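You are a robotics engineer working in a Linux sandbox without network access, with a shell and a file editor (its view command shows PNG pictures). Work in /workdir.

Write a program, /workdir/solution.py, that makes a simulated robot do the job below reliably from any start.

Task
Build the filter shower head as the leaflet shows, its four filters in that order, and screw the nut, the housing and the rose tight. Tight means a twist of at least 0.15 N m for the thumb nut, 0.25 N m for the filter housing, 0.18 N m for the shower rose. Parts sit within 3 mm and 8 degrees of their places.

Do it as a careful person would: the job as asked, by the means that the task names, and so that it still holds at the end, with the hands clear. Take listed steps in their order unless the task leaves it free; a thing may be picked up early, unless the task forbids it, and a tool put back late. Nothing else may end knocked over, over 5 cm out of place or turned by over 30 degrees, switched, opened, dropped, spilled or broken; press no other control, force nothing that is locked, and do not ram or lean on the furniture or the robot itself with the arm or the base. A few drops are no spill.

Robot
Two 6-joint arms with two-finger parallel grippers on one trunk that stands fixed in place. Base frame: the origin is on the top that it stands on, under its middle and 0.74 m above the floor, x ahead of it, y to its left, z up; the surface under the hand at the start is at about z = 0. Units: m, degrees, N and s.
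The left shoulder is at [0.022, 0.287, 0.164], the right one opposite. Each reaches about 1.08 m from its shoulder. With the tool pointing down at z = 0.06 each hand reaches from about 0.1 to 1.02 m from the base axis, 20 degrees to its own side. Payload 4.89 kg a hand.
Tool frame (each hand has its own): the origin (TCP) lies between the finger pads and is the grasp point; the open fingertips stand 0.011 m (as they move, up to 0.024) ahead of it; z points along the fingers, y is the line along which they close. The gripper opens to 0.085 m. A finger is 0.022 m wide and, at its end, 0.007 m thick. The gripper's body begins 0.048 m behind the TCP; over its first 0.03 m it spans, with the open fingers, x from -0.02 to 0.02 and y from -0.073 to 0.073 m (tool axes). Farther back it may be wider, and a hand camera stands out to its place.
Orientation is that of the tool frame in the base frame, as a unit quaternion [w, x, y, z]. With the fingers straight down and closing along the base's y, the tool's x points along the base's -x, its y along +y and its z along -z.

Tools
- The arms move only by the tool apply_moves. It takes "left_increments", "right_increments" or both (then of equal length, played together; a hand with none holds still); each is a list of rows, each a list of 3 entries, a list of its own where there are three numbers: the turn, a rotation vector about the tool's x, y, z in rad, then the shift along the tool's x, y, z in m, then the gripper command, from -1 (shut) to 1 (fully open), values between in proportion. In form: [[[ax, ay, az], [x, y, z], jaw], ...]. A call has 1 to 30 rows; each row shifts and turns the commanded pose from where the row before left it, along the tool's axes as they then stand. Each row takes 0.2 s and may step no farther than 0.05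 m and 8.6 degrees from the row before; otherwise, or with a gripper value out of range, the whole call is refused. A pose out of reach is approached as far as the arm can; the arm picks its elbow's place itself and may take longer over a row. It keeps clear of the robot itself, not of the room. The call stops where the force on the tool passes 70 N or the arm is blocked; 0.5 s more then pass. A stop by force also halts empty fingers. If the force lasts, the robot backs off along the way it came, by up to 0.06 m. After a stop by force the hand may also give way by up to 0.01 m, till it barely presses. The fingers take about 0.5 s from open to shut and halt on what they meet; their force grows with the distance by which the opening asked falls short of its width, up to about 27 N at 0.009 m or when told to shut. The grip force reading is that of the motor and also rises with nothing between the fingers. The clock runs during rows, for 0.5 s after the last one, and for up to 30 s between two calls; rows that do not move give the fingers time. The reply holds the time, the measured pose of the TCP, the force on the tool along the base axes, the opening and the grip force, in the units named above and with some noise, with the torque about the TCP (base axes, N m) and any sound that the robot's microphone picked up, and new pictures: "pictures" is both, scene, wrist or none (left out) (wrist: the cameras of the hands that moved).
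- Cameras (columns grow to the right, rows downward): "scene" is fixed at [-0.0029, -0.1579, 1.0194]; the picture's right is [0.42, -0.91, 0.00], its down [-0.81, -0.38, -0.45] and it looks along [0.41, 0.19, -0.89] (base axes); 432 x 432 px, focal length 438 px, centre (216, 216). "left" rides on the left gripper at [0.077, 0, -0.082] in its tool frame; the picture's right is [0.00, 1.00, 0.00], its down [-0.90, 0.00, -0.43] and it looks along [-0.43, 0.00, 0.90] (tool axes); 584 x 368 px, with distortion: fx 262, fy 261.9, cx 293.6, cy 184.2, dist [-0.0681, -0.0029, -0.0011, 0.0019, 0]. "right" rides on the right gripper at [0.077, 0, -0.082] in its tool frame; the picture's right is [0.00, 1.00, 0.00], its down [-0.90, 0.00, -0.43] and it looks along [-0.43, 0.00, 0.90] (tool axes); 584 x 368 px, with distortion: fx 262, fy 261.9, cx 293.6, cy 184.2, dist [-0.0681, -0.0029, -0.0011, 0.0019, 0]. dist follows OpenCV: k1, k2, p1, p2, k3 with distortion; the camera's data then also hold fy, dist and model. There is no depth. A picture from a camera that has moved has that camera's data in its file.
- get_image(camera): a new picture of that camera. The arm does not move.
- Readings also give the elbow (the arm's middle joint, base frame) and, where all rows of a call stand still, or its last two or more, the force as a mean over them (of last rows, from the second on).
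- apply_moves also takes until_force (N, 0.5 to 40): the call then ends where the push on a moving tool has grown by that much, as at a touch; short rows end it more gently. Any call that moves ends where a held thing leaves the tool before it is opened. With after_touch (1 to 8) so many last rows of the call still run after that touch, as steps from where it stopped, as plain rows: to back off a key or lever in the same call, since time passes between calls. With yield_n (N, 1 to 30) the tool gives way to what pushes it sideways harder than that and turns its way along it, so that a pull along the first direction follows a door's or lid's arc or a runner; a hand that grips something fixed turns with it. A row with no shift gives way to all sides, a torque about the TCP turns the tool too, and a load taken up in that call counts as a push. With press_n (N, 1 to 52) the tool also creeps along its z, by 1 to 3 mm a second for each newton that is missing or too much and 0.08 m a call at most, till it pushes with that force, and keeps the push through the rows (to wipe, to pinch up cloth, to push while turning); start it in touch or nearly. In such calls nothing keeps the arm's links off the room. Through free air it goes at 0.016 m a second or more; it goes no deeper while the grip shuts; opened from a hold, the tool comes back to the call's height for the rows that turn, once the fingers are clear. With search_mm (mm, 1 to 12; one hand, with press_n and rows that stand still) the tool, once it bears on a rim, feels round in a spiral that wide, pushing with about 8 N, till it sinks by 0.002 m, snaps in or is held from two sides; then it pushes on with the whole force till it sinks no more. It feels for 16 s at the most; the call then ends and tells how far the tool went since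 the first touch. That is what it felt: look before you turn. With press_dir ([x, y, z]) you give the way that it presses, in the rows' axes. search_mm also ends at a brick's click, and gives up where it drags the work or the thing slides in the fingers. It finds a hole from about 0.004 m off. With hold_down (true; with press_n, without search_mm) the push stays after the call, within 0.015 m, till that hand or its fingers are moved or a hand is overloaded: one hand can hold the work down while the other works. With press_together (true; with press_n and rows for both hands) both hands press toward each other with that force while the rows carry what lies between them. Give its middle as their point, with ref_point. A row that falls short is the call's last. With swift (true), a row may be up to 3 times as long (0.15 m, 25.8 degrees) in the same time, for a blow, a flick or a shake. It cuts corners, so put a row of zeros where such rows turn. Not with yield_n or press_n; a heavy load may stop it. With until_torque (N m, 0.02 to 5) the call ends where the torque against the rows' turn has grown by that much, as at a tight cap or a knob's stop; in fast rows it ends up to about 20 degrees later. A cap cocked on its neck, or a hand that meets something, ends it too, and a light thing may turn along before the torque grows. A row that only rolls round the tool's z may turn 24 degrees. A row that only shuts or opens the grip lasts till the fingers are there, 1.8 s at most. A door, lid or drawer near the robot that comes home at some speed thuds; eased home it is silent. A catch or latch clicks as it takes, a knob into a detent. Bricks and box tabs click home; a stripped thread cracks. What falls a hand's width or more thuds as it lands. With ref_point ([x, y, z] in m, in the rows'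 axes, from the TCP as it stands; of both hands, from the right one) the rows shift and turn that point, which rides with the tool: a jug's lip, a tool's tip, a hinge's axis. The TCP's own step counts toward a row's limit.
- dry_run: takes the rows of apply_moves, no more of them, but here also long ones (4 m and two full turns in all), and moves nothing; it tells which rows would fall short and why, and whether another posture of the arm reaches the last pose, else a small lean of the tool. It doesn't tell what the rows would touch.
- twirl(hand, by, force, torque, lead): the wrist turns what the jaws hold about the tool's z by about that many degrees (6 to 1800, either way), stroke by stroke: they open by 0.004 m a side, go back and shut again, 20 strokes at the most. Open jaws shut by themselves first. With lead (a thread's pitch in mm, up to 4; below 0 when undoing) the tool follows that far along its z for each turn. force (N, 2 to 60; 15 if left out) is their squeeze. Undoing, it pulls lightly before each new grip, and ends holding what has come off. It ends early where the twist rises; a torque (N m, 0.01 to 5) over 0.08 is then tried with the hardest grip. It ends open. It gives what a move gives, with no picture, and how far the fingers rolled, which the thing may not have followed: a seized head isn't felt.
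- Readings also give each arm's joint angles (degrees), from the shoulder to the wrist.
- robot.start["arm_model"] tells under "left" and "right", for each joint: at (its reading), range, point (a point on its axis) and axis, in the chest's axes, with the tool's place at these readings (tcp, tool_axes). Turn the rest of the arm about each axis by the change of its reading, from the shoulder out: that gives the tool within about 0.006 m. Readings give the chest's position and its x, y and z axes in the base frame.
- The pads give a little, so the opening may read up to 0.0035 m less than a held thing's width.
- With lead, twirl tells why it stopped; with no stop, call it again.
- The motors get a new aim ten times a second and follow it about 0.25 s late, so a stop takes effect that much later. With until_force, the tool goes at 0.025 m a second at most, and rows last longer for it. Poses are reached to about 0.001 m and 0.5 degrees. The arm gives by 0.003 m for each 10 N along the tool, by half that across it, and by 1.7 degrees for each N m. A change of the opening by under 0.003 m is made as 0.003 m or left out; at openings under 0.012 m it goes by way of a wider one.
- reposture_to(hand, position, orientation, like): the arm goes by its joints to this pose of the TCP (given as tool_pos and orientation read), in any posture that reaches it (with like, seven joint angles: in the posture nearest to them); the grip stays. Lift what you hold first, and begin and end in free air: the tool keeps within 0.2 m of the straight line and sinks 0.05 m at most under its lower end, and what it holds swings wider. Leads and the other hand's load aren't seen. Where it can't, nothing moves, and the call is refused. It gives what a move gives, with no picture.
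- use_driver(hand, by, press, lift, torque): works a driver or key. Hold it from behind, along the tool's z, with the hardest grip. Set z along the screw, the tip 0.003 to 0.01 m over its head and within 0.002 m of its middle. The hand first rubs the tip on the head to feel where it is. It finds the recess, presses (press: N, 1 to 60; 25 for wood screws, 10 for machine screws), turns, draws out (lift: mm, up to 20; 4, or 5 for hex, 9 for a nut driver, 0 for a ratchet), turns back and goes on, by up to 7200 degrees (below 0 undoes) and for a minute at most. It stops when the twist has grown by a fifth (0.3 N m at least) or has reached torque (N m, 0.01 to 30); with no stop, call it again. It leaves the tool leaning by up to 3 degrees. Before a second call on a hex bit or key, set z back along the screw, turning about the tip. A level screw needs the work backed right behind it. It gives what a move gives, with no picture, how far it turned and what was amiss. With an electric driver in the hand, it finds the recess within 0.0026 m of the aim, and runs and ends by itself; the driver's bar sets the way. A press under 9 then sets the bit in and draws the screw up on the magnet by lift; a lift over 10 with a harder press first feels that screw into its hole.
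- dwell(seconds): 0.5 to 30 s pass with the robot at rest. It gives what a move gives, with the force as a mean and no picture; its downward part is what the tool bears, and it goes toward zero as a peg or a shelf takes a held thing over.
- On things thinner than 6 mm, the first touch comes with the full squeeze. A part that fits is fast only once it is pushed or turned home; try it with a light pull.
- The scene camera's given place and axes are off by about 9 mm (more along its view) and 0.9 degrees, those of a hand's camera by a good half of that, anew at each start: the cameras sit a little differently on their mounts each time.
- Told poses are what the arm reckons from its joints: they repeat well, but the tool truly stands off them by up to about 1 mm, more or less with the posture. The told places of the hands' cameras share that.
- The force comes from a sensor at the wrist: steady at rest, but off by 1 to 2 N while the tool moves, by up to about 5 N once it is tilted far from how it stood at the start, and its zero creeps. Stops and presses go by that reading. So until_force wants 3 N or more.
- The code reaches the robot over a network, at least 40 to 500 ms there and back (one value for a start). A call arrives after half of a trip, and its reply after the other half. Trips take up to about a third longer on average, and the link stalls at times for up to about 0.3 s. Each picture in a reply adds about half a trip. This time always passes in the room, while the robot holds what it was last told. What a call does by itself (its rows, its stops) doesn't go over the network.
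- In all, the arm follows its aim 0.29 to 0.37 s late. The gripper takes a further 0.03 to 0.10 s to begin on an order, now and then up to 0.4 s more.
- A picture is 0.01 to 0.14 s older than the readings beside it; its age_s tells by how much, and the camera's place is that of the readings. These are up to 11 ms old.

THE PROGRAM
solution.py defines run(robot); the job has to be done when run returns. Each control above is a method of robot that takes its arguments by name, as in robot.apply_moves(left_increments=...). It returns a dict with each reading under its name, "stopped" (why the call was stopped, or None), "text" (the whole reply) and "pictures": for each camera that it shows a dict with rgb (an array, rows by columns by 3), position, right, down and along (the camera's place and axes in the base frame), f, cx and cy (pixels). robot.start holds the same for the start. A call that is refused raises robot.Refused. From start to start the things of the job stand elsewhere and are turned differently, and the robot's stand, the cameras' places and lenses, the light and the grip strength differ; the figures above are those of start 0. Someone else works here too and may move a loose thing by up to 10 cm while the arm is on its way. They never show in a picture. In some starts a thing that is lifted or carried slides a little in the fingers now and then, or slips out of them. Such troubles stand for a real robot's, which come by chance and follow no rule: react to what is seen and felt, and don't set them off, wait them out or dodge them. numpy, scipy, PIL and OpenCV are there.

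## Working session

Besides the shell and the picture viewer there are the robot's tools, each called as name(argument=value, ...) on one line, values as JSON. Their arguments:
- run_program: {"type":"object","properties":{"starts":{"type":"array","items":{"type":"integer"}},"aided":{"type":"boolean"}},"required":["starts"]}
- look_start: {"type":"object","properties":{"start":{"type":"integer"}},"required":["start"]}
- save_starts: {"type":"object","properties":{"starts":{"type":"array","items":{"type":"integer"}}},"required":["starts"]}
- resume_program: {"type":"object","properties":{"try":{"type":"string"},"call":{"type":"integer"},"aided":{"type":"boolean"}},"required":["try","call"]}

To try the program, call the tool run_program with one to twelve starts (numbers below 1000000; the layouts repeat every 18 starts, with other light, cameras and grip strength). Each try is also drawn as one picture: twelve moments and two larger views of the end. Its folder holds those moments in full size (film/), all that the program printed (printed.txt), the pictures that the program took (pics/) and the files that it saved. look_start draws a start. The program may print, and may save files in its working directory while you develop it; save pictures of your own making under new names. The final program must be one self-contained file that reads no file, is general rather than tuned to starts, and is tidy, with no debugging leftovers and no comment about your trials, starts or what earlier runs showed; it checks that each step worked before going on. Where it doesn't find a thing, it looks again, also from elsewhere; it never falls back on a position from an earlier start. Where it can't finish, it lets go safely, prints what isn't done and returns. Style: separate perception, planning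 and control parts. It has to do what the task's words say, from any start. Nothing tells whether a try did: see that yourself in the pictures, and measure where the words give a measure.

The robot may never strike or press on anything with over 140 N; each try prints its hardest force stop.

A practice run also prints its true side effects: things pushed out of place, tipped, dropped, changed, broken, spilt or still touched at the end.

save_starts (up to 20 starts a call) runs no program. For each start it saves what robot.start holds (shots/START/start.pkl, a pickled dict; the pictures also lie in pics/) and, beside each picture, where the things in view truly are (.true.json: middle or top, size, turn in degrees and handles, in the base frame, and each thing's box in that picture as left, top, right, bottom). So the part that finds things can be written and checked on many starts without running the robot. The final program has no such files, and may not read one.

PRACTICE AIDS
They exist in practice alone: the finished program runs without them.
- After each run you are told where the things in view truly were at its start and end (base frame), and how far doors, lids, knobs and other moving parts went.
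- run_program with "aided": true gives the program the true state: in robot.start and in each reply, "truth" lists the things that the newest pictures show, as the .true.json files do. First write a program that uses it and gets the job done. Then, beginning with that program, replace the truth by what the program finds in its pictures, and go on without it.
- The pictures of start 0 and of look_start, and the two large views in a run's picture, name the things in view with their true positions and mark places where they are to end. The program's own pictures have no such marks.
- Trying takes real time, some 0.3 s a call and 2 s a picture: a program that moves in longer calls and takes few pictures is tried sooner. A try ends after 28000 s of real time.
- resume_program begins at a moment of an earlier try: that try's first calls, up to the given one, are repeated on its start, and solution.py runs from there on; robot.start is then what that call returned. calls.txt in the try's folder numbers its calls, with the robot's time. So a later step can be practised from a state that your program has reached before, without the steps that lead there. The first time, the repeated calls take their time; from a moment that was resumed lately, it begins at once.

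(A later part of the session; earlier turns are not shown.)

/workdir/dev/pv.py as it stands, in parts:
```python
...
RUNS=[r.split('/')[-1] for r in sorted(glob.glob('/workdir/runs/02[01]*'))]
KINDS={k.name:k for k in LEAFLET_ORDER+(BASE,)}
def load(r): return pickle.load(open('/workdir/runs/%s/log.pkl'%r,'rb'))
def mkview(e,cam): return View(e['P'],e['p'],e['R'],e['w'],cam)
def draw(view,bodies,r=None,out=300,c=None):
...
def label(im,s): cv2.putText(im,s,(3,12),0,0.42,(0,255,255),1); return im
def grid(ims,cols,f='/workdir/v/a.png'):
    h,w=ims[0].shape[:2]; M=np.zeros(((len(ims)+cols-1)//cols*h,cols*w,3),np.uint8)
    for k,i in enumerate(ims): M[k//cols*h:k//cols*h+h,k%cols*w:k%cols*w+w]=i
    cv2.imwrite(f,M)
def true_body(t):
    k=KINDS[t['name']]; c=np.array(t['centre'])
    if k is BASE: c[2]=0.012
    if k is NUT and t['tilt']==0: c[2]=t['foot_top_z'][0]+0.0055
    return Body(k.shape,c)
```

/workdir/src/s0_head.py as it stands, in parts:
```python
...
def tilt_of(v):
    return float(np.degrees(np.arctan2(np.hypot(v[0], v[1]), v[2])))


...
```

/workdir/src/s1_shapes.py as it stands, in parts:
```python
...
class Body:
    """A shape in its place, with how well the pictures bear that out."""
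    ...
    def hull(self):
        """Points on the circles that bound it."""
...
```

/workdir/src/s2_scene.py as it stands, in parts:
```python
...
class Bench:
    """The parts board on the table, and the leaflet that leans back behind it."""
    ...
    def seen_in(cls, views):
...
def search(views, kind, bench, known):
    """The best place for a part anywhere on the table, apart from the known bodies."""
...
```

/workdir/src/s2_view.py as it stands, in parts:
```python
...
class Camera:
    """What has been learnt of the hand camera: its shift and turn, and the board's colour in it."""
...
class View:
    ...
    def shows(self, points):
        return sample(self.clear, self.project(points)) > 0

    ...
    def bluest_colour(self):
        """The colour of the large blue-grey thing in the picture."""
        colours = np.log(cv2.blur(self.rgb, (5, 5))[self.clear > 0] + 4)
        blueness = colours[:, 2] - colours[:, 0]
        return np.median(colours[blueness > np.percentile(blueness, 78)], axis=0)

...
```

```bash
cd /workdir; cat dev/hx.py; cat dev/kin0.py; cat dev/e20.py; ls runs | tail -40
```

```text
import pickle
class X:
    def __init__(s,robot):
        s.A=A=Arm(robot,'right'); L=Arm(robot,'left'); s.log=[]; s.T={}
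        L.move(L.aim.at_height(0.5),Pose(np.array([0.45,0.29,0.72]),0,-30)); A.reply=L.reply
        A.move(Pose(np.array([0.41,-0.03,0.29]),0,15)); s.snap('s')
        s.B=np.array(s.T['filter base']['centre'])*[1,1,0]
    def snap(s,tag):
        A=s.A; P=A.picture(); tr={t['name']:t for t in A.reply.get('truth') or []}; s.T.update(tr)
        s.log.append(dict(tag=tag,P=P,p=A.position,R=A.axes,w=A.opening,truth=tr)); return tr
    def rel(s,tag,n):
        A=s.A; t=s.snap(tag).get(n)
        print(tag,t and '%s y%d t%d'%(((np.array(t['centre'])-A.position)*1000).round().astype(int).tolist(),t['yaw'],t['tilt']),'w%.1f g%.1f'%(A.opening*1000,A.squeeze),A.force.tolist(),'t%.0f'%A.reply['time'])
    def save(s): pickle.dump(s.log,open('log.pkl','wb'))
    def tr(s,f,*a,**k):
        try: f(*a,**k)
        except Setback as e: print('  !',e)
class Y(X):
    def __init__(s,robot):
        s.A=Arm(robot,'right'); s.log=[]; s.T={}
    def st(x,n):
        A=x.A; t=x.snap('r').get(n)
        if not t: return '?'
        d=((np.array(t['centre'])-A.position)*1000).round().astype(int)
        return '(%d,%d,%d z%d y%d t%d w%.1f g%.1f F%.0f,%.0f,%.0f)'%(*d,t['centre'][2]*1000,t['yaw'],t['tilt'],A.opening*1000,A.squeeze,*A.force)
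import pickle,numpy as np
from scipy.spatial.transform import Rotation as Rot
exec(open('/workdir/dev/lib0.py').read())
class Kin:
    def __init__(s,start,side):
        m=start['arm_model'][side]; k=[i for i,r in enumerate(m['range']) if r[1]>r[0]]
        C=np.array(start['chest position'])
        s.k=k; s.at=np.array(m['at'])[k]; s.range=np.array(m['range'])[k]; s.pt=np.array(m['point'])[k]+C; s.ax=np.array(m['axis'])[k]
        s.tcp=np.array(m['tcp'])+C; s.R0=np.array(m['tool_axes']).T
    def fk(s,q):
        R=np.eye(3); t=np.zeros(3); P=[];A=[]
        for p,a,d in zip(s.pt,s.ax,np.radians(q-s.at)):
            P.append(R@p+t); A.append(R@a); Q=Rot.from_rotvec(a*d).as_matrix(); t=t+R@(p-Q@p); R=R@Q
        return R@s.tcp+t,R@s.R0,np.array(P),np.array(A)
    def ik(s,p,R,q):
        q=np.array(q,float)
        for i in range(100):
            t,Q,P,A=s.fk(q); e=np.r_[p-t,0.2*Rot.from_matrix(R@Q.T).as_rotvec()]
            if np.linalg.norm(e)<1e-4: return q
            J=np.vstack([np.cross(A,t-P).T,0.2*A.T]); d=np.degrees(np.linalg.solve(J.T@J+1e-5*np.eye(6),J.T@e))
            q+=d*min(1,12/np.abs(d).max())
        return None
if __name__=='__main__':
    s=pickle.load(open('/workdir/shots/0/start.pkl','rb'))
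    L=Kin(s,'left'); K=Kin(s,'right')
    def show(K,p,yaw,lean):
        q=K.at
        for f in np.linspace(0.1,1,10):
            q=K.ik(K.tcp+(np.array(p)-K.tcp)*f,Rz(yaw*f)@Ry(lean*f)@DOWN,q)
            if q is None: print(p,yaw,lean,'none'); return
        print(p,yaw,lean,q.round(0),K.fk(q)[2][2:].round(2).tolist())
    show(L,[0.5,0.29,0.85],0,-90); show(L,[0.4,0.29,0.65],0,0); show(L,[0.45,0.29,0.75],0,-45)
    for p in ([0.47,0.2,0.28],[0.42,0.31,0.04],[0.26,0.21,0.2],[0.2,0.1,0.04],[0.245,-0.225,0.04],[0.2,-0.3,0.04]): show(K,p,0,0)
    for y in (-60,-75,-90,-105,-120,-135): 
        for l in (90,65): show(K,[0.325,-0.06,0.135],y,l)
    for y in (-105,-120,-135): show(K,[0.275,-0.01,0.24],y,90)
def run(robot):
    x=Y(robot); A=x.A; n='shower rose'; T=x.T; st=lambda: Y.st(x,n)
    L=Arm(robot,'left'); print(A.aim.position,A.aim.yaw,A.aim.lean,A.joints,A.opening,L.position)
    try:
        A.aim=replace(A.aim,yaw=A.joints[0]-A.joints[-1]); A._adopt_measured()
        A.grip(0.075); A.move(A.aim.at_height(0.30),Pose(np.array([0.41,-0.15,0.29]),0,15)); x.snap('s')
        B=np.array(T['filter base']['centre'])*[1,1,0]; print(T[n],B)
        c=np.array(T[n]['centre']); g=Pose(np.array([c[0],c[1],c[2]+0.021-0.028+fingertip(0.057)]))
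        A.move(g.at_height(0.25),g.raised(0.04)); print(A.feel([0,0,-0.04],4,3*MM)); A.grip(0.04); A.move(g.at_height(0.25)); print(st())
        p=Pose(B+UP*0.25,150); A.move(p); A.settle(p); print(st())
        print(A.feel([0,0,-0.06],4,2*MM),st())
        tot=0
        for i in range(9):
            y0=A.aim.yaw; s=A.roll(300,lead=0.0015,until_torque=0.25,press_n=5); tot+=y0-A.aim.yaw; A.rest(3)
            print(i,round(tot),s,st(),A.moment.round(2),round(A.position[2],4),A.reply['stopped'])
            A._adopt_measured()
            A.grip(0.066); 
            if s and i>0: break
            A.roll(A.aim.yaw-150); A.grip(0.04)
        A.move(A.aim.raised(0.05)); print(st(),T['washer'],T['filter base'])
    finally: x.save()
019_start108
019_start111
019_start116
019_start117
019_start121
019_start125
020_start111
021_start109
021_start110
021_start112
021_start116
021_start117
021_start121
021_start125
022_start109
022_start111
022_start121
023_start111
024_start111
024_start129
024_start147
024_start165
024_start183
024_start201
024_start219
024_start237
025_start111
025_start129
025_start147
025_start165
026_start165
027_start165
028_start165
029_start111
029_start129
029_start147
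029_start165
029_start183
029_start201
030_start5
```

View /workdir/start0/pics/000_scene.png

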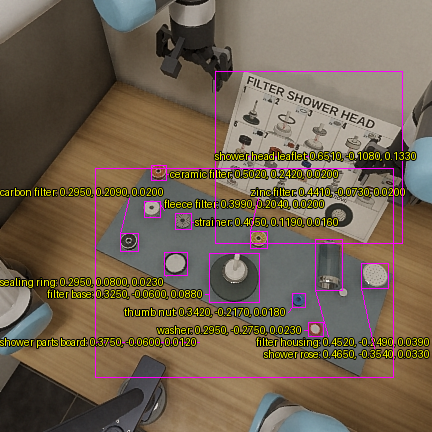

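```bash
cd /workdir; (OMP_NUM_THREADS=1 python3 dev/t7.py survey 0 4 > /tmp/o1.txt; cp v/a.png v/a1.png) ; cat /tmp/o1.txt
```

```text
020_start111 [110.8  123.04 125.73] [374. -59.] [676. 254.] leaf 0.536 [-0.27  0.16] [0.632, -0.054, 0.133] 0.1s
   base 0.49/0.00 0.3s | thumb  0.70/0.00 0.3s | washer 0.77/0.00 0.3s | cerami 0.49/0.00 0.5s | zinc 0.42/0.13 0.5s | carbon 0.42/0.13 0.9s | sealin 0.56/0.20 1.0s | ring's 0.49/0.25 0.2s | shower 0.20/0.20 BAD(e516 t167/63) 4.4s | fleece 0.71/0.09 0.9s | strain 0.58/0.00 0.7s | stud 0.53/0.12 0.1s | stud 0.12/0.12 0.1s | housin 0.32/0.21 5.3s
021_start109 [107.19 112.03 111.32] [376. -62.] [674. 254.] leaf 0.548 [-0.2   0.25] [0.64, 0.029, 0.133] 0.1s
   base 0.49/0.00 0.3s | thumb  0.70/0.00 0.3s | washer 0.77/0.00 0.3s | cerami 0.54/0.00 BAD(e2 t11/0) 0.3s | zinc 0.43/0.00 0.5s | carbon 0.40/0.20 0.8s | sealin 0.55/0.20 1.0s | ring's 0.47/0.24 0.1s | shower 0.49/0.33 4.4s | fleece 0.56/0.00 1.0s | strain 0.57/0.41 0.5s | stud 0.53/0.09 0.1s | stud 0.15/0.09 0.1s | housin 0.50/0.50 BAD(e359 t87/90) 4.9s
021_start110 [ 96.27 104.51 102.11] [324. -10.] [674. 254.] leaf 0.494 [-0.21  0.24] [0.593, 0.009, 0.133] 0.1s
   base 0.43/0.00 0.3s | thumb  0.61/0.00 0.4s | washer 0.67/0.00 0.4s | cerami 0.45/0.00 0.4s | zinc 0.50/0.00 0.6s | carbon 0.42/0.00 0.8s | sealin 0.53/0.00 1.0s | ring's 0.44/0.27 0.1s | shower 0.49/0.31 4.3s | fleece 0.60/0.13 0.6s | strain 0.59/0.00 0.6s | stud 0.50/0.09 0.1s | stud 0.09/0.08 0.1s | housin 0.44/0.44 BAD(e255 t88/90) 4.2s
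021_start112 [102.75 106.42 105.85] [378. -58.] [254. 670.] leaf 0.552 [-0.21  0.21] [0.643, -0.004, 0.133] 0.1s
   base 0.39/0.00 0.3s | thumb  0.50/0.00 0.3s | washer 0.75/0.00 BAD(e6 t3/0) 0.3s | cerami 0.54/0.00 0.3s | zinc 0.47/0.00 0.5s | carbon 0.40/0.00 0.9s | sealin 0.56/0.20 BAD(e7 t1/0) 1.0s | ring's 0.42/0.00 0.1s | shower 0.56/0.41 BAD(e7 t2/0) 4.4s | fleece 0.66/0.00 0.7s | strain 0.61/0.43 0.5s | stud 0.33/0.12 0.1s | stud 0.12/0.10 0.1s | housin 0.30/0.13 4.6s
```

```bash
cd /workdir; cat > dev/t8.py <<'E'
exec(open('/workdir/dev/pv.py').read())
cal=pickle.load(open('/workdir/dev/cal.pkl','rb'))
ims=[]
for r in RUNS:
    l=load(r); cam=Camera(cal[r][0]); cam.board_colour=mkview(l[1],cam).bluest_colour()
    E=[e for e in l if e['tag']=='survey']; V=[mkview(e,cam) for e in E]; T={}
    for e in E: T.update(e['truth'])
    t=T['filter housing']; print(r,t)
    c=np.array(t['centre'])
    v=min(V,key=lambda v:np.linalg.norm((v.position-c)[:2]))
    b=Body(HOUSING.shape,c)
    ims.append(label(draw(v,[],r=0.075,c=c,out=400),r))
grid(ims,4)
l=load(RUNS[1]); cam=Camera(cal[RUNS[1]][0]); V=[mkview(e,cam) for e in l if e['tag']=='survey']
grid([v.rgb[:,:,::-1].astype(np.uint8) for v in V],2,'/workdir/v/b.png')
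E
python3 dev/t8.py
```

```text
020_start111 {'name': 'filter housing', 'centre': [0.402, -0.192, 0.039], 'size': [0.054, 0.054, 0.115], 'yaw': -153.0, 'tilt': 90, 'foot_top_z': [0.012, 0.066]}
021_start109 {'name': 'filter housing', 'centre': [0.388, 0.08, 0.039], 'size': [0.054, 0.054, 0.115], 'yaw': 124.0, 'tilt': 90, 'foot_top_z': [0.012, 0.066]}
021_start110 {'name': 'filter housing', 'centre': [0.434, 0.111, 0.039], 'size': [0.054, 0.054, 0.115], 'yaw': -152.0, 'tilt': 90, 'foot_top_z': [0.012, 0.066]}
021_start112 {'name': 'filter housing', 'centre': [0.446, -0.131, 0.039], 'size': [0.054, 0.054, 0.115], 'yaw': 47.0, 'tilt': 90, 'foot_top_z': [0.012, 0.066]}
021_start116 {'name': 'filter housing', 'centre': [0.455, -0.186, 0.039], 'size': [0.054, 0.054, 0.115], 'yaw': -178.0, 'tilt': 90, 'foot_top_z': [0.012, 0.066]}
021_start117 {'name': 'filter housing', 'centre': [0.394, -0.177, 0.039], 'size': [0.054, 0.054, 0.115], 'yaw': 15.0, 'tilt': 90, 'foot_top_z': [0.012, 0.066]}
021_start121 {'name': 'filter housing', 'centre': [0.434, -0.25, 0.039], 'size': [0.054, 0.054, 0.115], 'yaw': -175.0, 'tilt': 90, 'foot_top_z': [0.012, 0.066]}
021_start125 {'name': 'filter housing', 'centre': [0.486, -0.054, 0.039], 'size': [0.054, 0.054, 0.115], 'yaw': 158.0, 'tilt': 90, 'foot_top_z': [0.012, 0.066]}
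```

View /workdir/v/a.png

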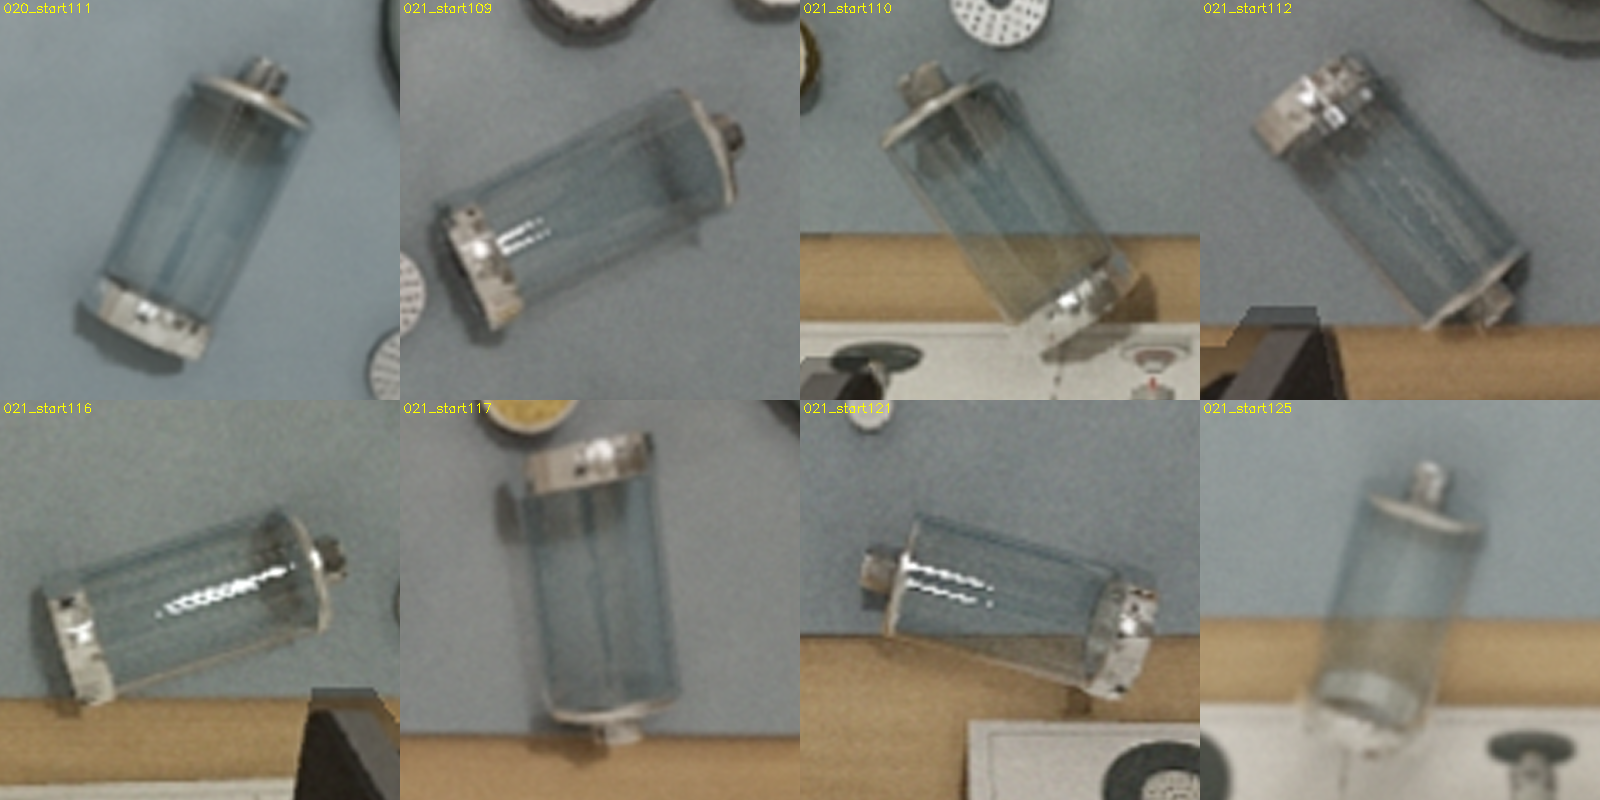

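View /workdir/v/b.png

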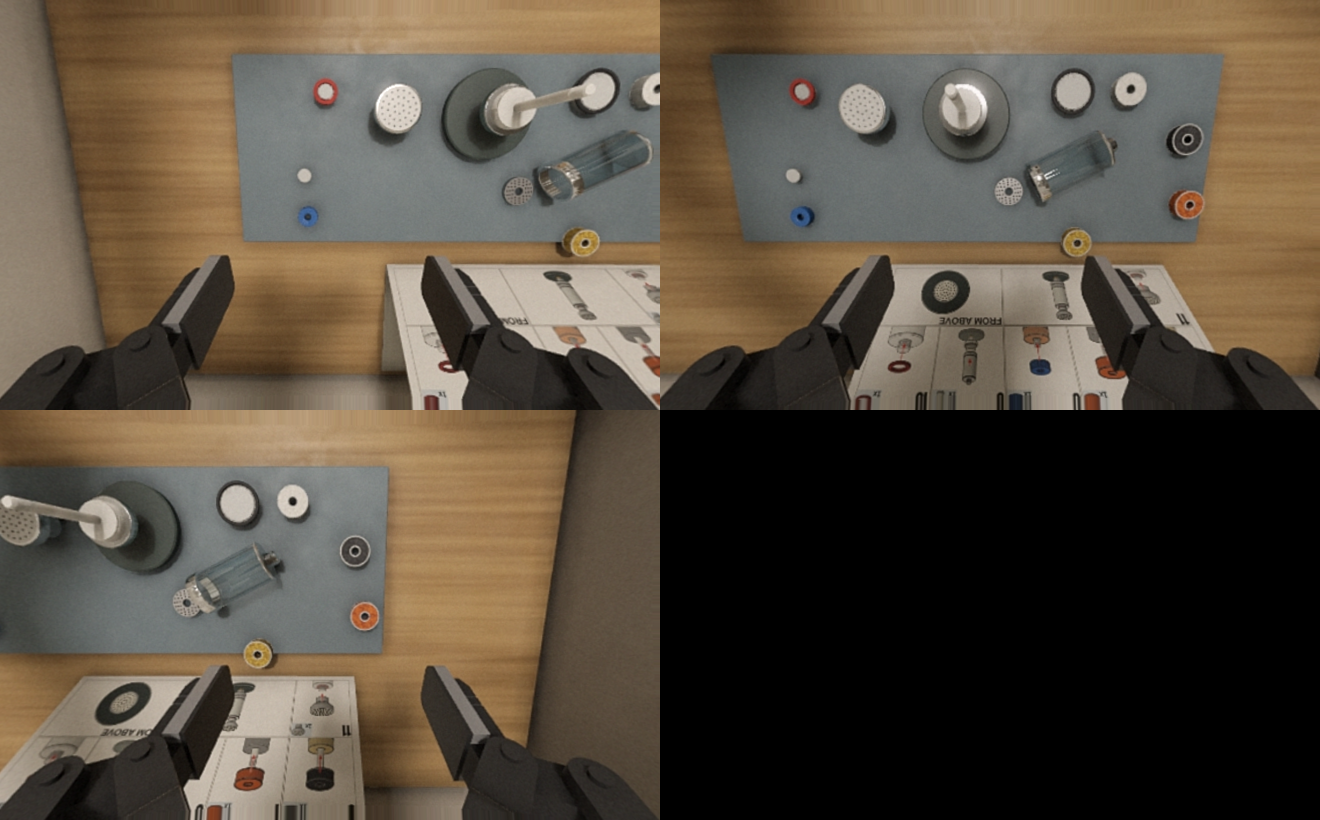

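```bash
cd /workdir; cat > dev/t8.py <<'E'
exec(open('/workdir/dev/pv.py').read())
cal=pickle.load(open('/workdir/dev/cal.pkl','rb'))
ims=[]
for r in (RUNS[1],RUNS[2],RUNS[5],RUNS[7]):
    l=load(r); cam=Camera(cal[r][0]); cam.board_colour=mkview(l[1],cam).bluest_colour()
    E=[e for e in l if e['tag']=='survey']; V=[mkview(e,cam) for e in E]; T={}
    for e in E: T.update(e['truth'])
    bench=Bench.seen_in(V)
    known=[true_body(t) for n,t in T.items() if n in KINDS and n!='filter housing']
    C=search(V,HOUSING,bench,known)
    for b in C[:4]:
        v=max(V,key=lambda v:v.shows(b.hull()).mean()-np.linalg.norm(v.position-b.position))
        ims.append(label(draw(v,[b],out=300),'%s %.2f %s t%.0f'%(r[-3:],b.match,(b.position*1000).round(),tilt_of(b.axis))))
grid(ims,4)
E
python3 dev/t8.py
```

```text
(no output)
```

View /workdir/v/a.png

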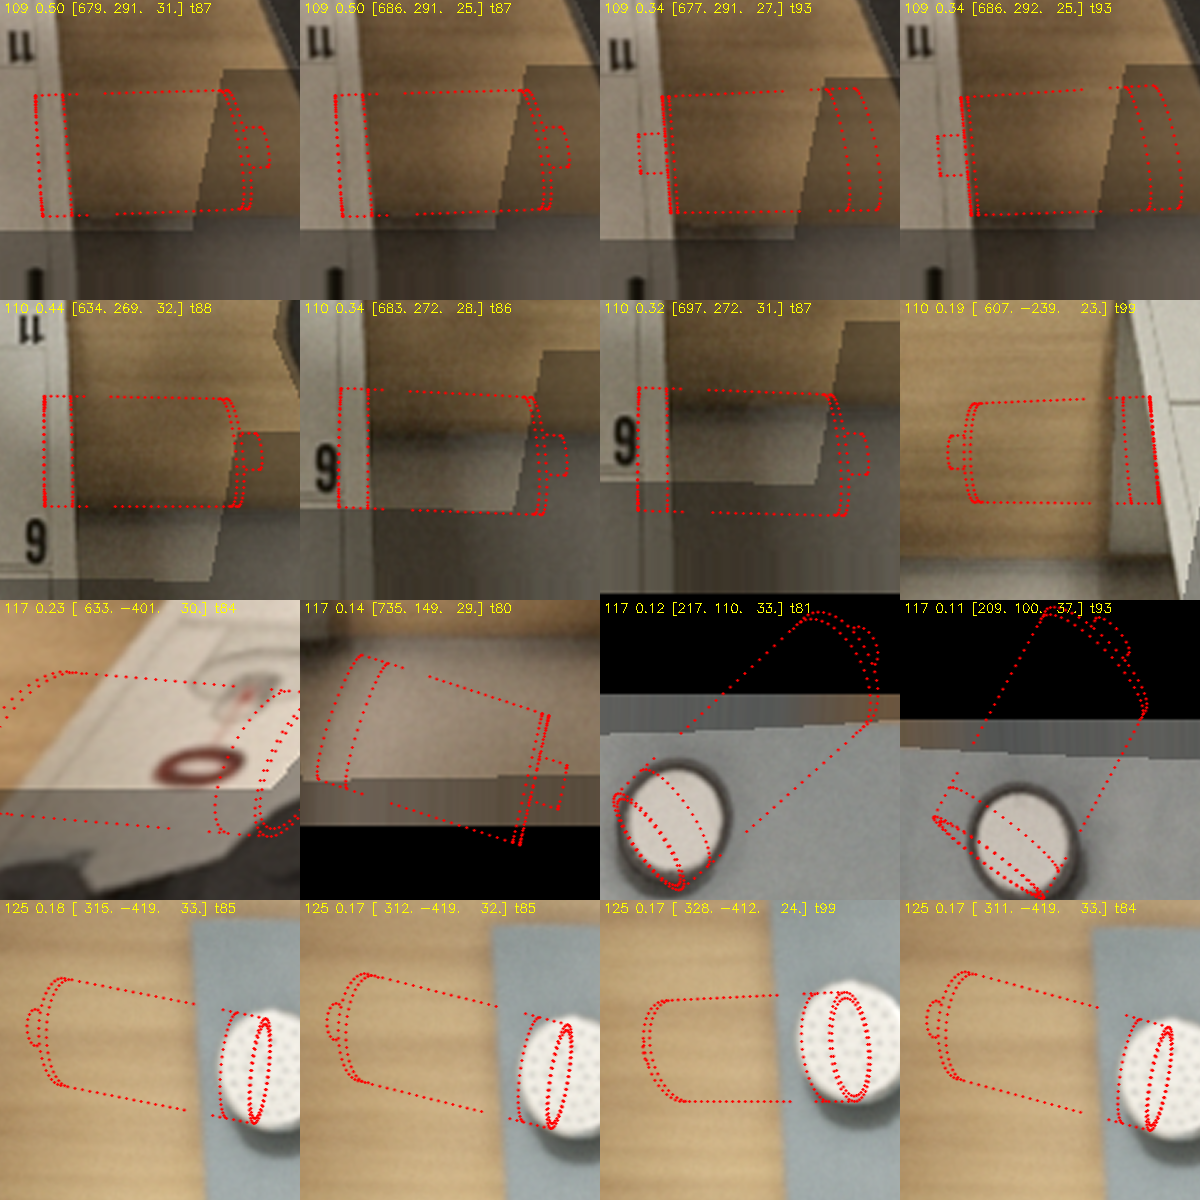

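```bash
cd /workdir; grep -l "thumb nut" dev/e*.py; for d in runs/012* runs/013* runs/014* runs/016* runs/017*; do echo == $d; cut -c1-230 $d/printed.txt | tail -22; done | head -90
```

```text
dev/e2.py
== runs/012_start5
   TRUE fleece filter [0.325, -0.061, 0.096] yaw -123.0 tilt 0 [0.088, 0.104]
zinc filter l p [0.4928 0.0253 0.0376] F [ 0.  -0.1  0.5] M [ 0.02 -0.03  0.  ] w 0.0389 gf 19.8 t 114.2 
   TRUE zinc filter [0.325, -0.059, 0.176] yaw 163.0 tilt 0 [0.168, 0.184]
 l p [ 0.3245 -0.0609  0.1758] F [-0.5  0.8  0. ] M [-0.03 -0.05  0.03] w 0.0389 gf 19.2 t 128.8 
  EXTRA {'stopped in row 11 (left hand)': "the force on the tool changed by as much as was asked; the commanded pose now lies on the row's line, as far along as the tool got"}
  STOP stopped in row 11 (left hand): the force on the tool changed by as much as was asked; the commanded pose now l
 l p [ 0.3247 -0.0608  0.1297] F [-0.5  0.3  0.4] M [ 0.02 -0.05  0.02] w 0.0389 gf 18.7 t 132.2 
   TRUE zinc filter [0.325, -0.061, 0.112] yaw 163.0 tilt 0 [0.104, 0.12]
carbon filter l p [0.3635 0.2169 0.0394] F [0. 0. 0.] M [0.   0.03 0.02] w 0.0395 gf 25.5 t 144.3 
   TRUE carbon filter [0.325, -0.06, 0.176] yaw -111.0 tilt 0 [0.167, 0.184]
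 l p [ 0.3248 -0.0603  0.1769] F [ 0.2 -0.2  0.4] M [0.03 0.02 0.02] w 0.0395 gf 19.7 t 159.9 
  EXTRA {'stopped in row 7 (left hand)': "the force on the tool changed by as much as was asked; the commanded pose now lies on the row's line, as far along as the tool got"}
  STOP stopped in row 7 (left hand): the force on the tool changed by as much as was asked; the commanded pose now li
 l p [ 0.325  -0.0604  0.1473] F [0.3 0.1 1.4] M [0.01 0.   0.02] w 0.0392 gf 19.9 t 162.4 
   TRUE carbon filter [0.325, -0.06, 0.128] yaw -111.0 tilt 0 [0.12, 0.136]
ceramic filter l p [0.4976 0.1947 0.039 ] F [-0.2 -0.5  0.5] M [ 0.06 -0.02  0.01] w 0.0395 gf 24.5 t 174.4 
   TRUE ceramic filter [0.325, -0.06, 0.176] yaw -84.0 tilt 0 [0.168, 0.184]
 l p [ 0.325  -0.0599  0.1774] F [-0.3 -0.1  0. ] M [ 0.03 -0.03  0.01] w 0.0395 gf 25.4 t 189.7 
  EXTRA {'stopped in row 4 (left hand)': "the force on the tool changed by as much as was asked; the commanded pose now lies on the row's line, as far along as the tool got"}
  STOP stopped in row 4 (left hand): the force on the tool changed by as much as was asked; the commanded pose now li
 l p [ 0.3251 -0.0599  0.1627] F [ 0.3 -0.1  0.7] M [0.06 0.01 0.  ] w 0.0395 gf 24.7 t 191.6 
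   TRUE ceramic filter [0.325, -0.06, 0.144] yaw -84.0 tilt 0 [0.136, 0.152]
== runs/013_start5
   TRUE filter base [0.325, -0.06, 0.088] yaw -90.0 tilt 0 [0.012, 0.164]
{'stopped': None, 'time': 262.0, 'fingers rolled': 540.0, 'strokes': 5, 'pictures': {}}
tw r p [ 0.3252 -0.0602  0.1843] F [-0.1 -0.3  0.3] M [ 0.05 -0.02  0.  ] w 0.0417 gf 0.0 t 303.0 
fingers rolled: 540.0 | strokes: 5
36.0
   TRUE thumb nut [0.325, -0.06, 0.162] yaw 43.0 tilt 0 [0.157, 0.168]
   TRUE filter base [0.325, -0.06, 0.088] yaw -90.0 tilt 0 [0.012, 0.164]
tw r p [ 0.3252 -0.0599  0.1823] F [ 0.6 -0.2  0. ] M [ 0.01  0.09 -0.01] w 0.0417 gf 0.1 t 345.4 
fingers rolled: 540.0 | strokes: 5
35.6
   TRUE thumb nut [0.325, -0.06, 0.16] yaw -136.0 tilt 0 [0.155, 0.166]
   TRUE filter base [0.325, -0.06, 0.088] yaw -90.0 tilt 0 [0.012, 0.164]
tw r p [ 0.3245 -0.0603  0.1798] F [ 0.2 -0.5 -0.6] M [ 0.09  0.03 -0.02] w 0.0417 gf 0.0 t 387.9 
fingers rolled: 540.0 | strokes: 5
35.7
   TRUE thumb nut [0.325, -0.06, 0.158] yaw 45.0 tilt 0 [0.152, 0.163]
   TRUE filter base [0.325, -0.06, 0.088] yaw -90.0 tilt 0 [0.012, 0.164]
tw r p [ 0.3248 -0.06    0.1794] F [-0.3 -0.2 -0.3] M [ 0.04 -0.04  0.  ] w 0.0417 gf 0.1 t 404.0 
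fingers rolled: 76.0 | strokes: 3 | stopped: the twist at the wrist rose to the torque asked for
155.4
   TRUE thumb nut [0.325, -0.06, 0.157] yaw -75.0 tilt 0 [0.152, 0.163]
   TRUE filter base [0.325, -0.06, 0.088] yaw -90.0 tilt 0 [0.012, 0.164]
== runs/014_start5
 r p [ 0.4338 -0.2542  0.0452] F [-0.2 -0.3  1.5] M [ 0.02 -0.03  0.01] w 0.0543 gf 32.7 t 11.1 
   TRUE filter housing [0.433, -0.253, 0.039] yaw 45.0 tilt 90 [0.012, 0.067]
   TRUE filter housing [0.432, -0.253, 0.189] yaw 37.0 tilt 90 [0.161, 0.217]
[6.8, -23.2, 0.0, 123.9, 100.8, 90.0, 96.9]
[-24.2, -12.0, 0.0, 137.8, 35.8, 23.9, 0.0]
 r p [ 0.3257 -0.1497  0.2501] F [ 1.9 -1.7 -0.2] M [-0.15 -0.03  0.28] w 0.0543 gf 32.9 t 25.6 
[-4.7, -6.9, 0.0, 135.8, 39.2, 4.5, 0.3]
   TRUE filter housing [0.325, -0.059, 0.238] yaw -91.0 tilt 1 [0.18, 0.296]
[10.1, -21.2, 0.0, 137.3, 134.2, 29.6, 110.6]
SHORT [-0.0008 -0.0009  0.006 ] : 0.0543
right_gripper_force: 32.7
right_joint angles: [-4.7, -7.0, 0.0, 135.9, 39.3, 4.5, 0.5]
right_elbow: [0.0092, -0.4089, 0.5861]
left joints allow a turn about the tool's z of: [310.0, -60.0]
chest position: [-0.0002, -0.0, 0.164]
chest axes: [[1.0, 0.0, 0.0], [0.0, 1.0, 0.0], [0.0, 0.0, 1.0]]
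[1.4, 12.3, 0.0, 154.5, 195.1, 2.7, 118.3]
  EXTRA {'stopped in row 23 (right hand)': "the force on the tool changed by as much as was asked; the commanded pose now lies on the row's line, as far along as the tool got"}
  STOP stopped in row 23 (right hand): the force on the tool changed by as much as was asked; the commanded pose now 
 r p [ 0.3252 -0.0656  0.1365] F [ 0.1 -6.7 -3.9] M [-0.33 -0.07  0.23] w 0.054 gf 32.9 t 42.8 
   TRUE filter housing [0.325, -0.06, 0.136] yaw -91.0 tilt 0 [0.078, 0.193]
   TRUE filter housing [0.325, -0.06, 0.135] yaw -91.0 tilt 0 [0.078, 0.193]
== runs/016_start5
-167.3 0.39 
-164.2 0.48 
-161.1 0.33 
-158.0 0.31 
-155.1 0.38 
-151.8 0.24 
-148.5 0.25 
-145.9 0.31 
-142.8 0.36 
-139.8 0.41 
-136.8 0.31 
-134.0 0.28 
-130.9 0.4 
-127.8 0.21 
-125.1 0.32 
-121.6 0.32 
-119.0 0.4 
-116.1 0.44 
   TRUE washer [0.324, -0.06, 0.175] yaw -93.0 tilt 0 [0.173, 0.177]
   TRUE filter housing [0.324, -0.059, 0.129] yaw -104.0 tilt 0 [0.072, 0.187]
```

```bash
cd /workdir; cut -c1-200 runs/013*/printed.txt | head -24; echo; cut -c1-160 runs/016*/printed.txt | head -50 | tr '\n' ';' | cut -c1-2500; echo; cut -c1-260 runs/030*/printed.txt | tail -14
```

```text
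dict_keys(['stopped', 'text', 'time', 'left_tool_pos', 'left_orientation', 'left_force', 'left_moment', 'left_opening', 'left_gripper_force', 'left_joint angles', 'left_elbow', 'right_tool_pos', 'righ
nut r p [ 0.317  -0.3289  0.0391] F [ 0.6 -0.5  0. ] M [0.1  0.12 0.  ] w 0.028 gf 25.5 t 206.2 
   TRUE thumb nut [0.327, -0.06, 0.173] yaw 49.0 tilt 0 [0.168, 0.179]
  EXTRA {'stopped in row 8 (right hand)': "the force on the tool changed by as much as was asked; the commanded pose now lies on the row's line, as far along as the tool got"}
  STOP stopped in row 8 (right hand): the force on the tool changed by as much as was asked; the commanded pose now l
 r p [ 0.325  -0.0599  0.1894] F [ 0.3 -0.4  0.4] M [0.07 0.06 0.01] w 0.028 gf 26.0 t 220.6 
   TRUE thumb nut [0.325, -0.06, 0.168] yaw 38.0 tilt 1 [0.162, 0.174]
tw r p [ 0.3255 -0.06    0.1869] F [ 0.1 -0.5 -0.1] M [0.07 0.02 0.02] w 0.042 gf 0.0 t 262.0 
fingers rolled: 540.0 | strokes: 5
36.4
   TRUE thumb nut [0.325, -0.06, 0.165] yaw -142.0 tilt 0 [0.159, 0.17]
   TRUE filter base [0.325, -0.06, 0.088] yaw -90.0 tilt 0 [0.012, 0.164]
{'stopped': None, 'time': 262.0, 'fingers rolled': 540.0, 'strokes': 5, 'pictures': {}}
tw r p [ 0.3252 -0.0602  0.1843] F [-0.1 -0.3  0.3] M [ 0.05 -0.02  0.  ] w 0.0417 gf 0.0 t 303.0 
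fingers rolled: 540.0 | strokes: 5
36.0
   TRUE thumb nut [0.325, -0.06, 0.162] yaw 43.0 tilt 0 [0.157, 0.168]
   TRUE filter base [0.325, -0.06, 0.088] yaw -90.0 tilt 0 [0.012, 0.164]
tw r p [ 0.3252 -0.0599  0.1823] F [ 0.6 -0.2  0. ] M [ 0.01  0.09 -0.01] w 0.0417 gf 0.1 t 345.4 
fingers rolled: 540.0 | strokes: 5
35.6
   TRUE thumb nut [0.325, -0.06, 0.16] yaw -136.0 tilt 0 [0.155, 0.166]
   TRUE filter base [0.325, -0.06, 0.088] yaw -90.0 tilt 0 [0.012, 0.164]
tw r p [ 0.3245 -0.0603  0.1798] F [ 0.2 -0.5 -0.6] M [ 0.09  0.03 -0.02] w 0.0417 gf 0.0 t 387.9 

washer r p [ 0.2951 -0.275   0.0387] F [ 0.4 -0.6  0. ] M [0.08 0.08 0.01] w 0.0319 gf 3.1 t 155.6 ; r p [ 0.2951 -0.2749  0.0488] F [ 0.2 -0.4 -0.3] M [ 0.07  0.03 -0.02] w 0.0319 gf 2.2 t 158.8 ;   TRUE washer [0.295, -0.275, 0.033] yaw -90.0 tilt 0 [0.031, 0.035];   TRUE washer [0.326, -0.061, 0.192] yaw -90.0 tilt 0 [0.19, 0.194];  STOP stopped in row 14 (right hand): the force on the tool changed by as much as was asked; the commanded pose now ; r p [ 0.326  -0.061   0.1963] F [ 0.2 -0.7  0.6] M [0.08 0.05 0.01] w 0.0319 gf 2.3 t 177.4 ;   TRUE washer [0.326, -0.061, 0.181] yaw -90.0 tilt 0 [0.179, 0.183];   TRUE washer [0.326, -0.061, 0.175] yaw -90.0 tilt 0 [0.173, 0.177];rose r p [ 0.4346 -0.3366  0.0575] F [-0.1 -0.4  0.4] M [0.05 0.02 0.02] w 0.0571 gf 31.4 t 191.3 ;  STOP stopped in row 5 (right hand): the held thing left the tool; the commanded pose is now the measured one;   TRUE shower rose [0.432, -0.248, 0.033] yaw -165.0 tilt 180 [0.012, 0.054]; r p [ 0.3263 -0.0606  0.2138] F [ 0.2 -0.8  0.2] M [0.11 0.02 0.01] w 0.0504 gf 0.0 t 203.5 ;   TRUE shower rose [0.432, -0.248, 0.033] yaw -165.0 tilt 180 [0.012, 0.054];rolled r p [ 0.3262 -0.0605  0.2127] F [ 0.2 -0.7  0. ] M [0.08 0.03 0.03] w 0.0504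 gf 0.0 t 206.5 ;165.0;   TRUE shower rose [0.432, -0.248, 0.033] yaw -165.0 tilt 180 [0.012, 0.054];rolled r p [ 0.3262 -0.0602  0.2113] F [ 0.4 -0.5  0. ] M [0.09 0.05 0.02] w 0.0504 gf 0.1 t 217.5 ;165.0;   TRUE shower rose [0.432, -0.248, 0.033] yaw -165.0 tilt 180 [0.012, 0.054];rolled r p [ 0.3262 -0.061   0.21  ] F [-0.1 -0.6  0.2] M [ 0.09 -0.01  0.01] w 0.0507 gf 0.1 t 229.2 ;165.0;   TRUE shower rose [0.432, -0.248, 0.033] yaw -165.0 tilt 180 [0.012, 0.054];rolled r p [ 0.3264 -0.0609  0.2087] F [ 0.1 -0.2  0.4] M [0.04 0.03 0.  ] w 0.0507 gf 0.1 t 240.1 ;165.2;   TRUE shower rose [0.432, -0.248, 0.033] yaw -165.0 tilt 180 [0.012, 0.054];rolled r p [ 0.3263 -0.061   0.2077] F [-0.1 -0.5 -0.1] M [ 0.06 -0.01  0.  ] w 0.0496 gf 0.0 t 251.0 ;164.9;   TRUE shower rose [0.432, -0.248, 0.033] yaw -165.0 tilt 180 [0.012, 0.054];rolled r p [ 0.3259 -0.0608  0.2055] F [ 0.3 -0.9 -0.3] M [0.14 0.05 0.  ] w 0.0496 gf 0.0 t 262.7 ;165.1;   TRUE shower rose [0.432, -0.248, 0.033] yaw -165.0 tilt 180 [0.012, 0.054];rolled r p [ 0.326  -0.0611  0.2047] F [-0.1 -0.4 -0.3] M [ 0.03 -0.01  0.  ] w 0.0496 gf 0.0 t 273.5 ;165.4;   TRUE shower rose [0.432, -0.248, 0.033] yaw -165.0 tilt 180 [0.012, 0.054];rolled r p [ 0.3259 -0.0611  0.2032] F [-0.1  0.   0.1]

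[ 0.3252 -0.0606  0.25  ] 0.11459048951633122 -0.34377330199809947 [ 36.2  -7.5   0.  111.3 104.1  90.1  36.2] 0.0428 [0.3322 0.1491 0.2358]
{'name': 'shower rose', 'centre': [0.435, -0.336, 0.033], 'size': [0.058, 0.058, 0.042], 'yaw': 171.0, 'tilt': 0, 'foot_top_z': [0.012, 0.054]} [ 0.326 -0.061  0.   ]
False
(1,0,-12 z237 y170 t0 w56.8 g32.8 F0,-1,-1)
(-1,0,-12 z237 y-40 t0 w56.8 g32.8 F0,-0,-1)
True (0,0,-13 z203 y-40 t0 w56.8 g32.9 F-0,-0,-0)
0 300 False (0,-1,-12 z202 y31 t0 w56.8 g33.2 F-0,-0,3) [-0.07 -0.13 -0.02] 0.2142 None
1 600 False (0,-1,-11 z200 y101 t0 w57.1 g32.7 F-2,3,5) [-0.13 -0.17  0.03] 0.2113 None
2 900 False (0,0,-10 z199 y172 t0 w57.7 g32.7 F-2,2,5) [-0.06 -0.17  0.03] 0.2087 None
3 1120 True (0,0,-8 z198 y-32 t0 w56.8 g32.6 F0,-0,-0) [0.08 0.03 0.01] 0.2056 None
(0,0,-58 z198 y-32 t0 w66.4 g0.0 F0,-0,-1) {'name': 'washer', 'centre': [0.326, -0.061, 0.175], 'size': [0.032, 0.032, 0.004], 'yaw': -73.0, 'tilt': 0, 'foot_top_z': [0.173, 0.177]} {'name': 'filter base', 'centre': [0.326, -0.061, 0.088], 'size': [0.116, 0.11
```

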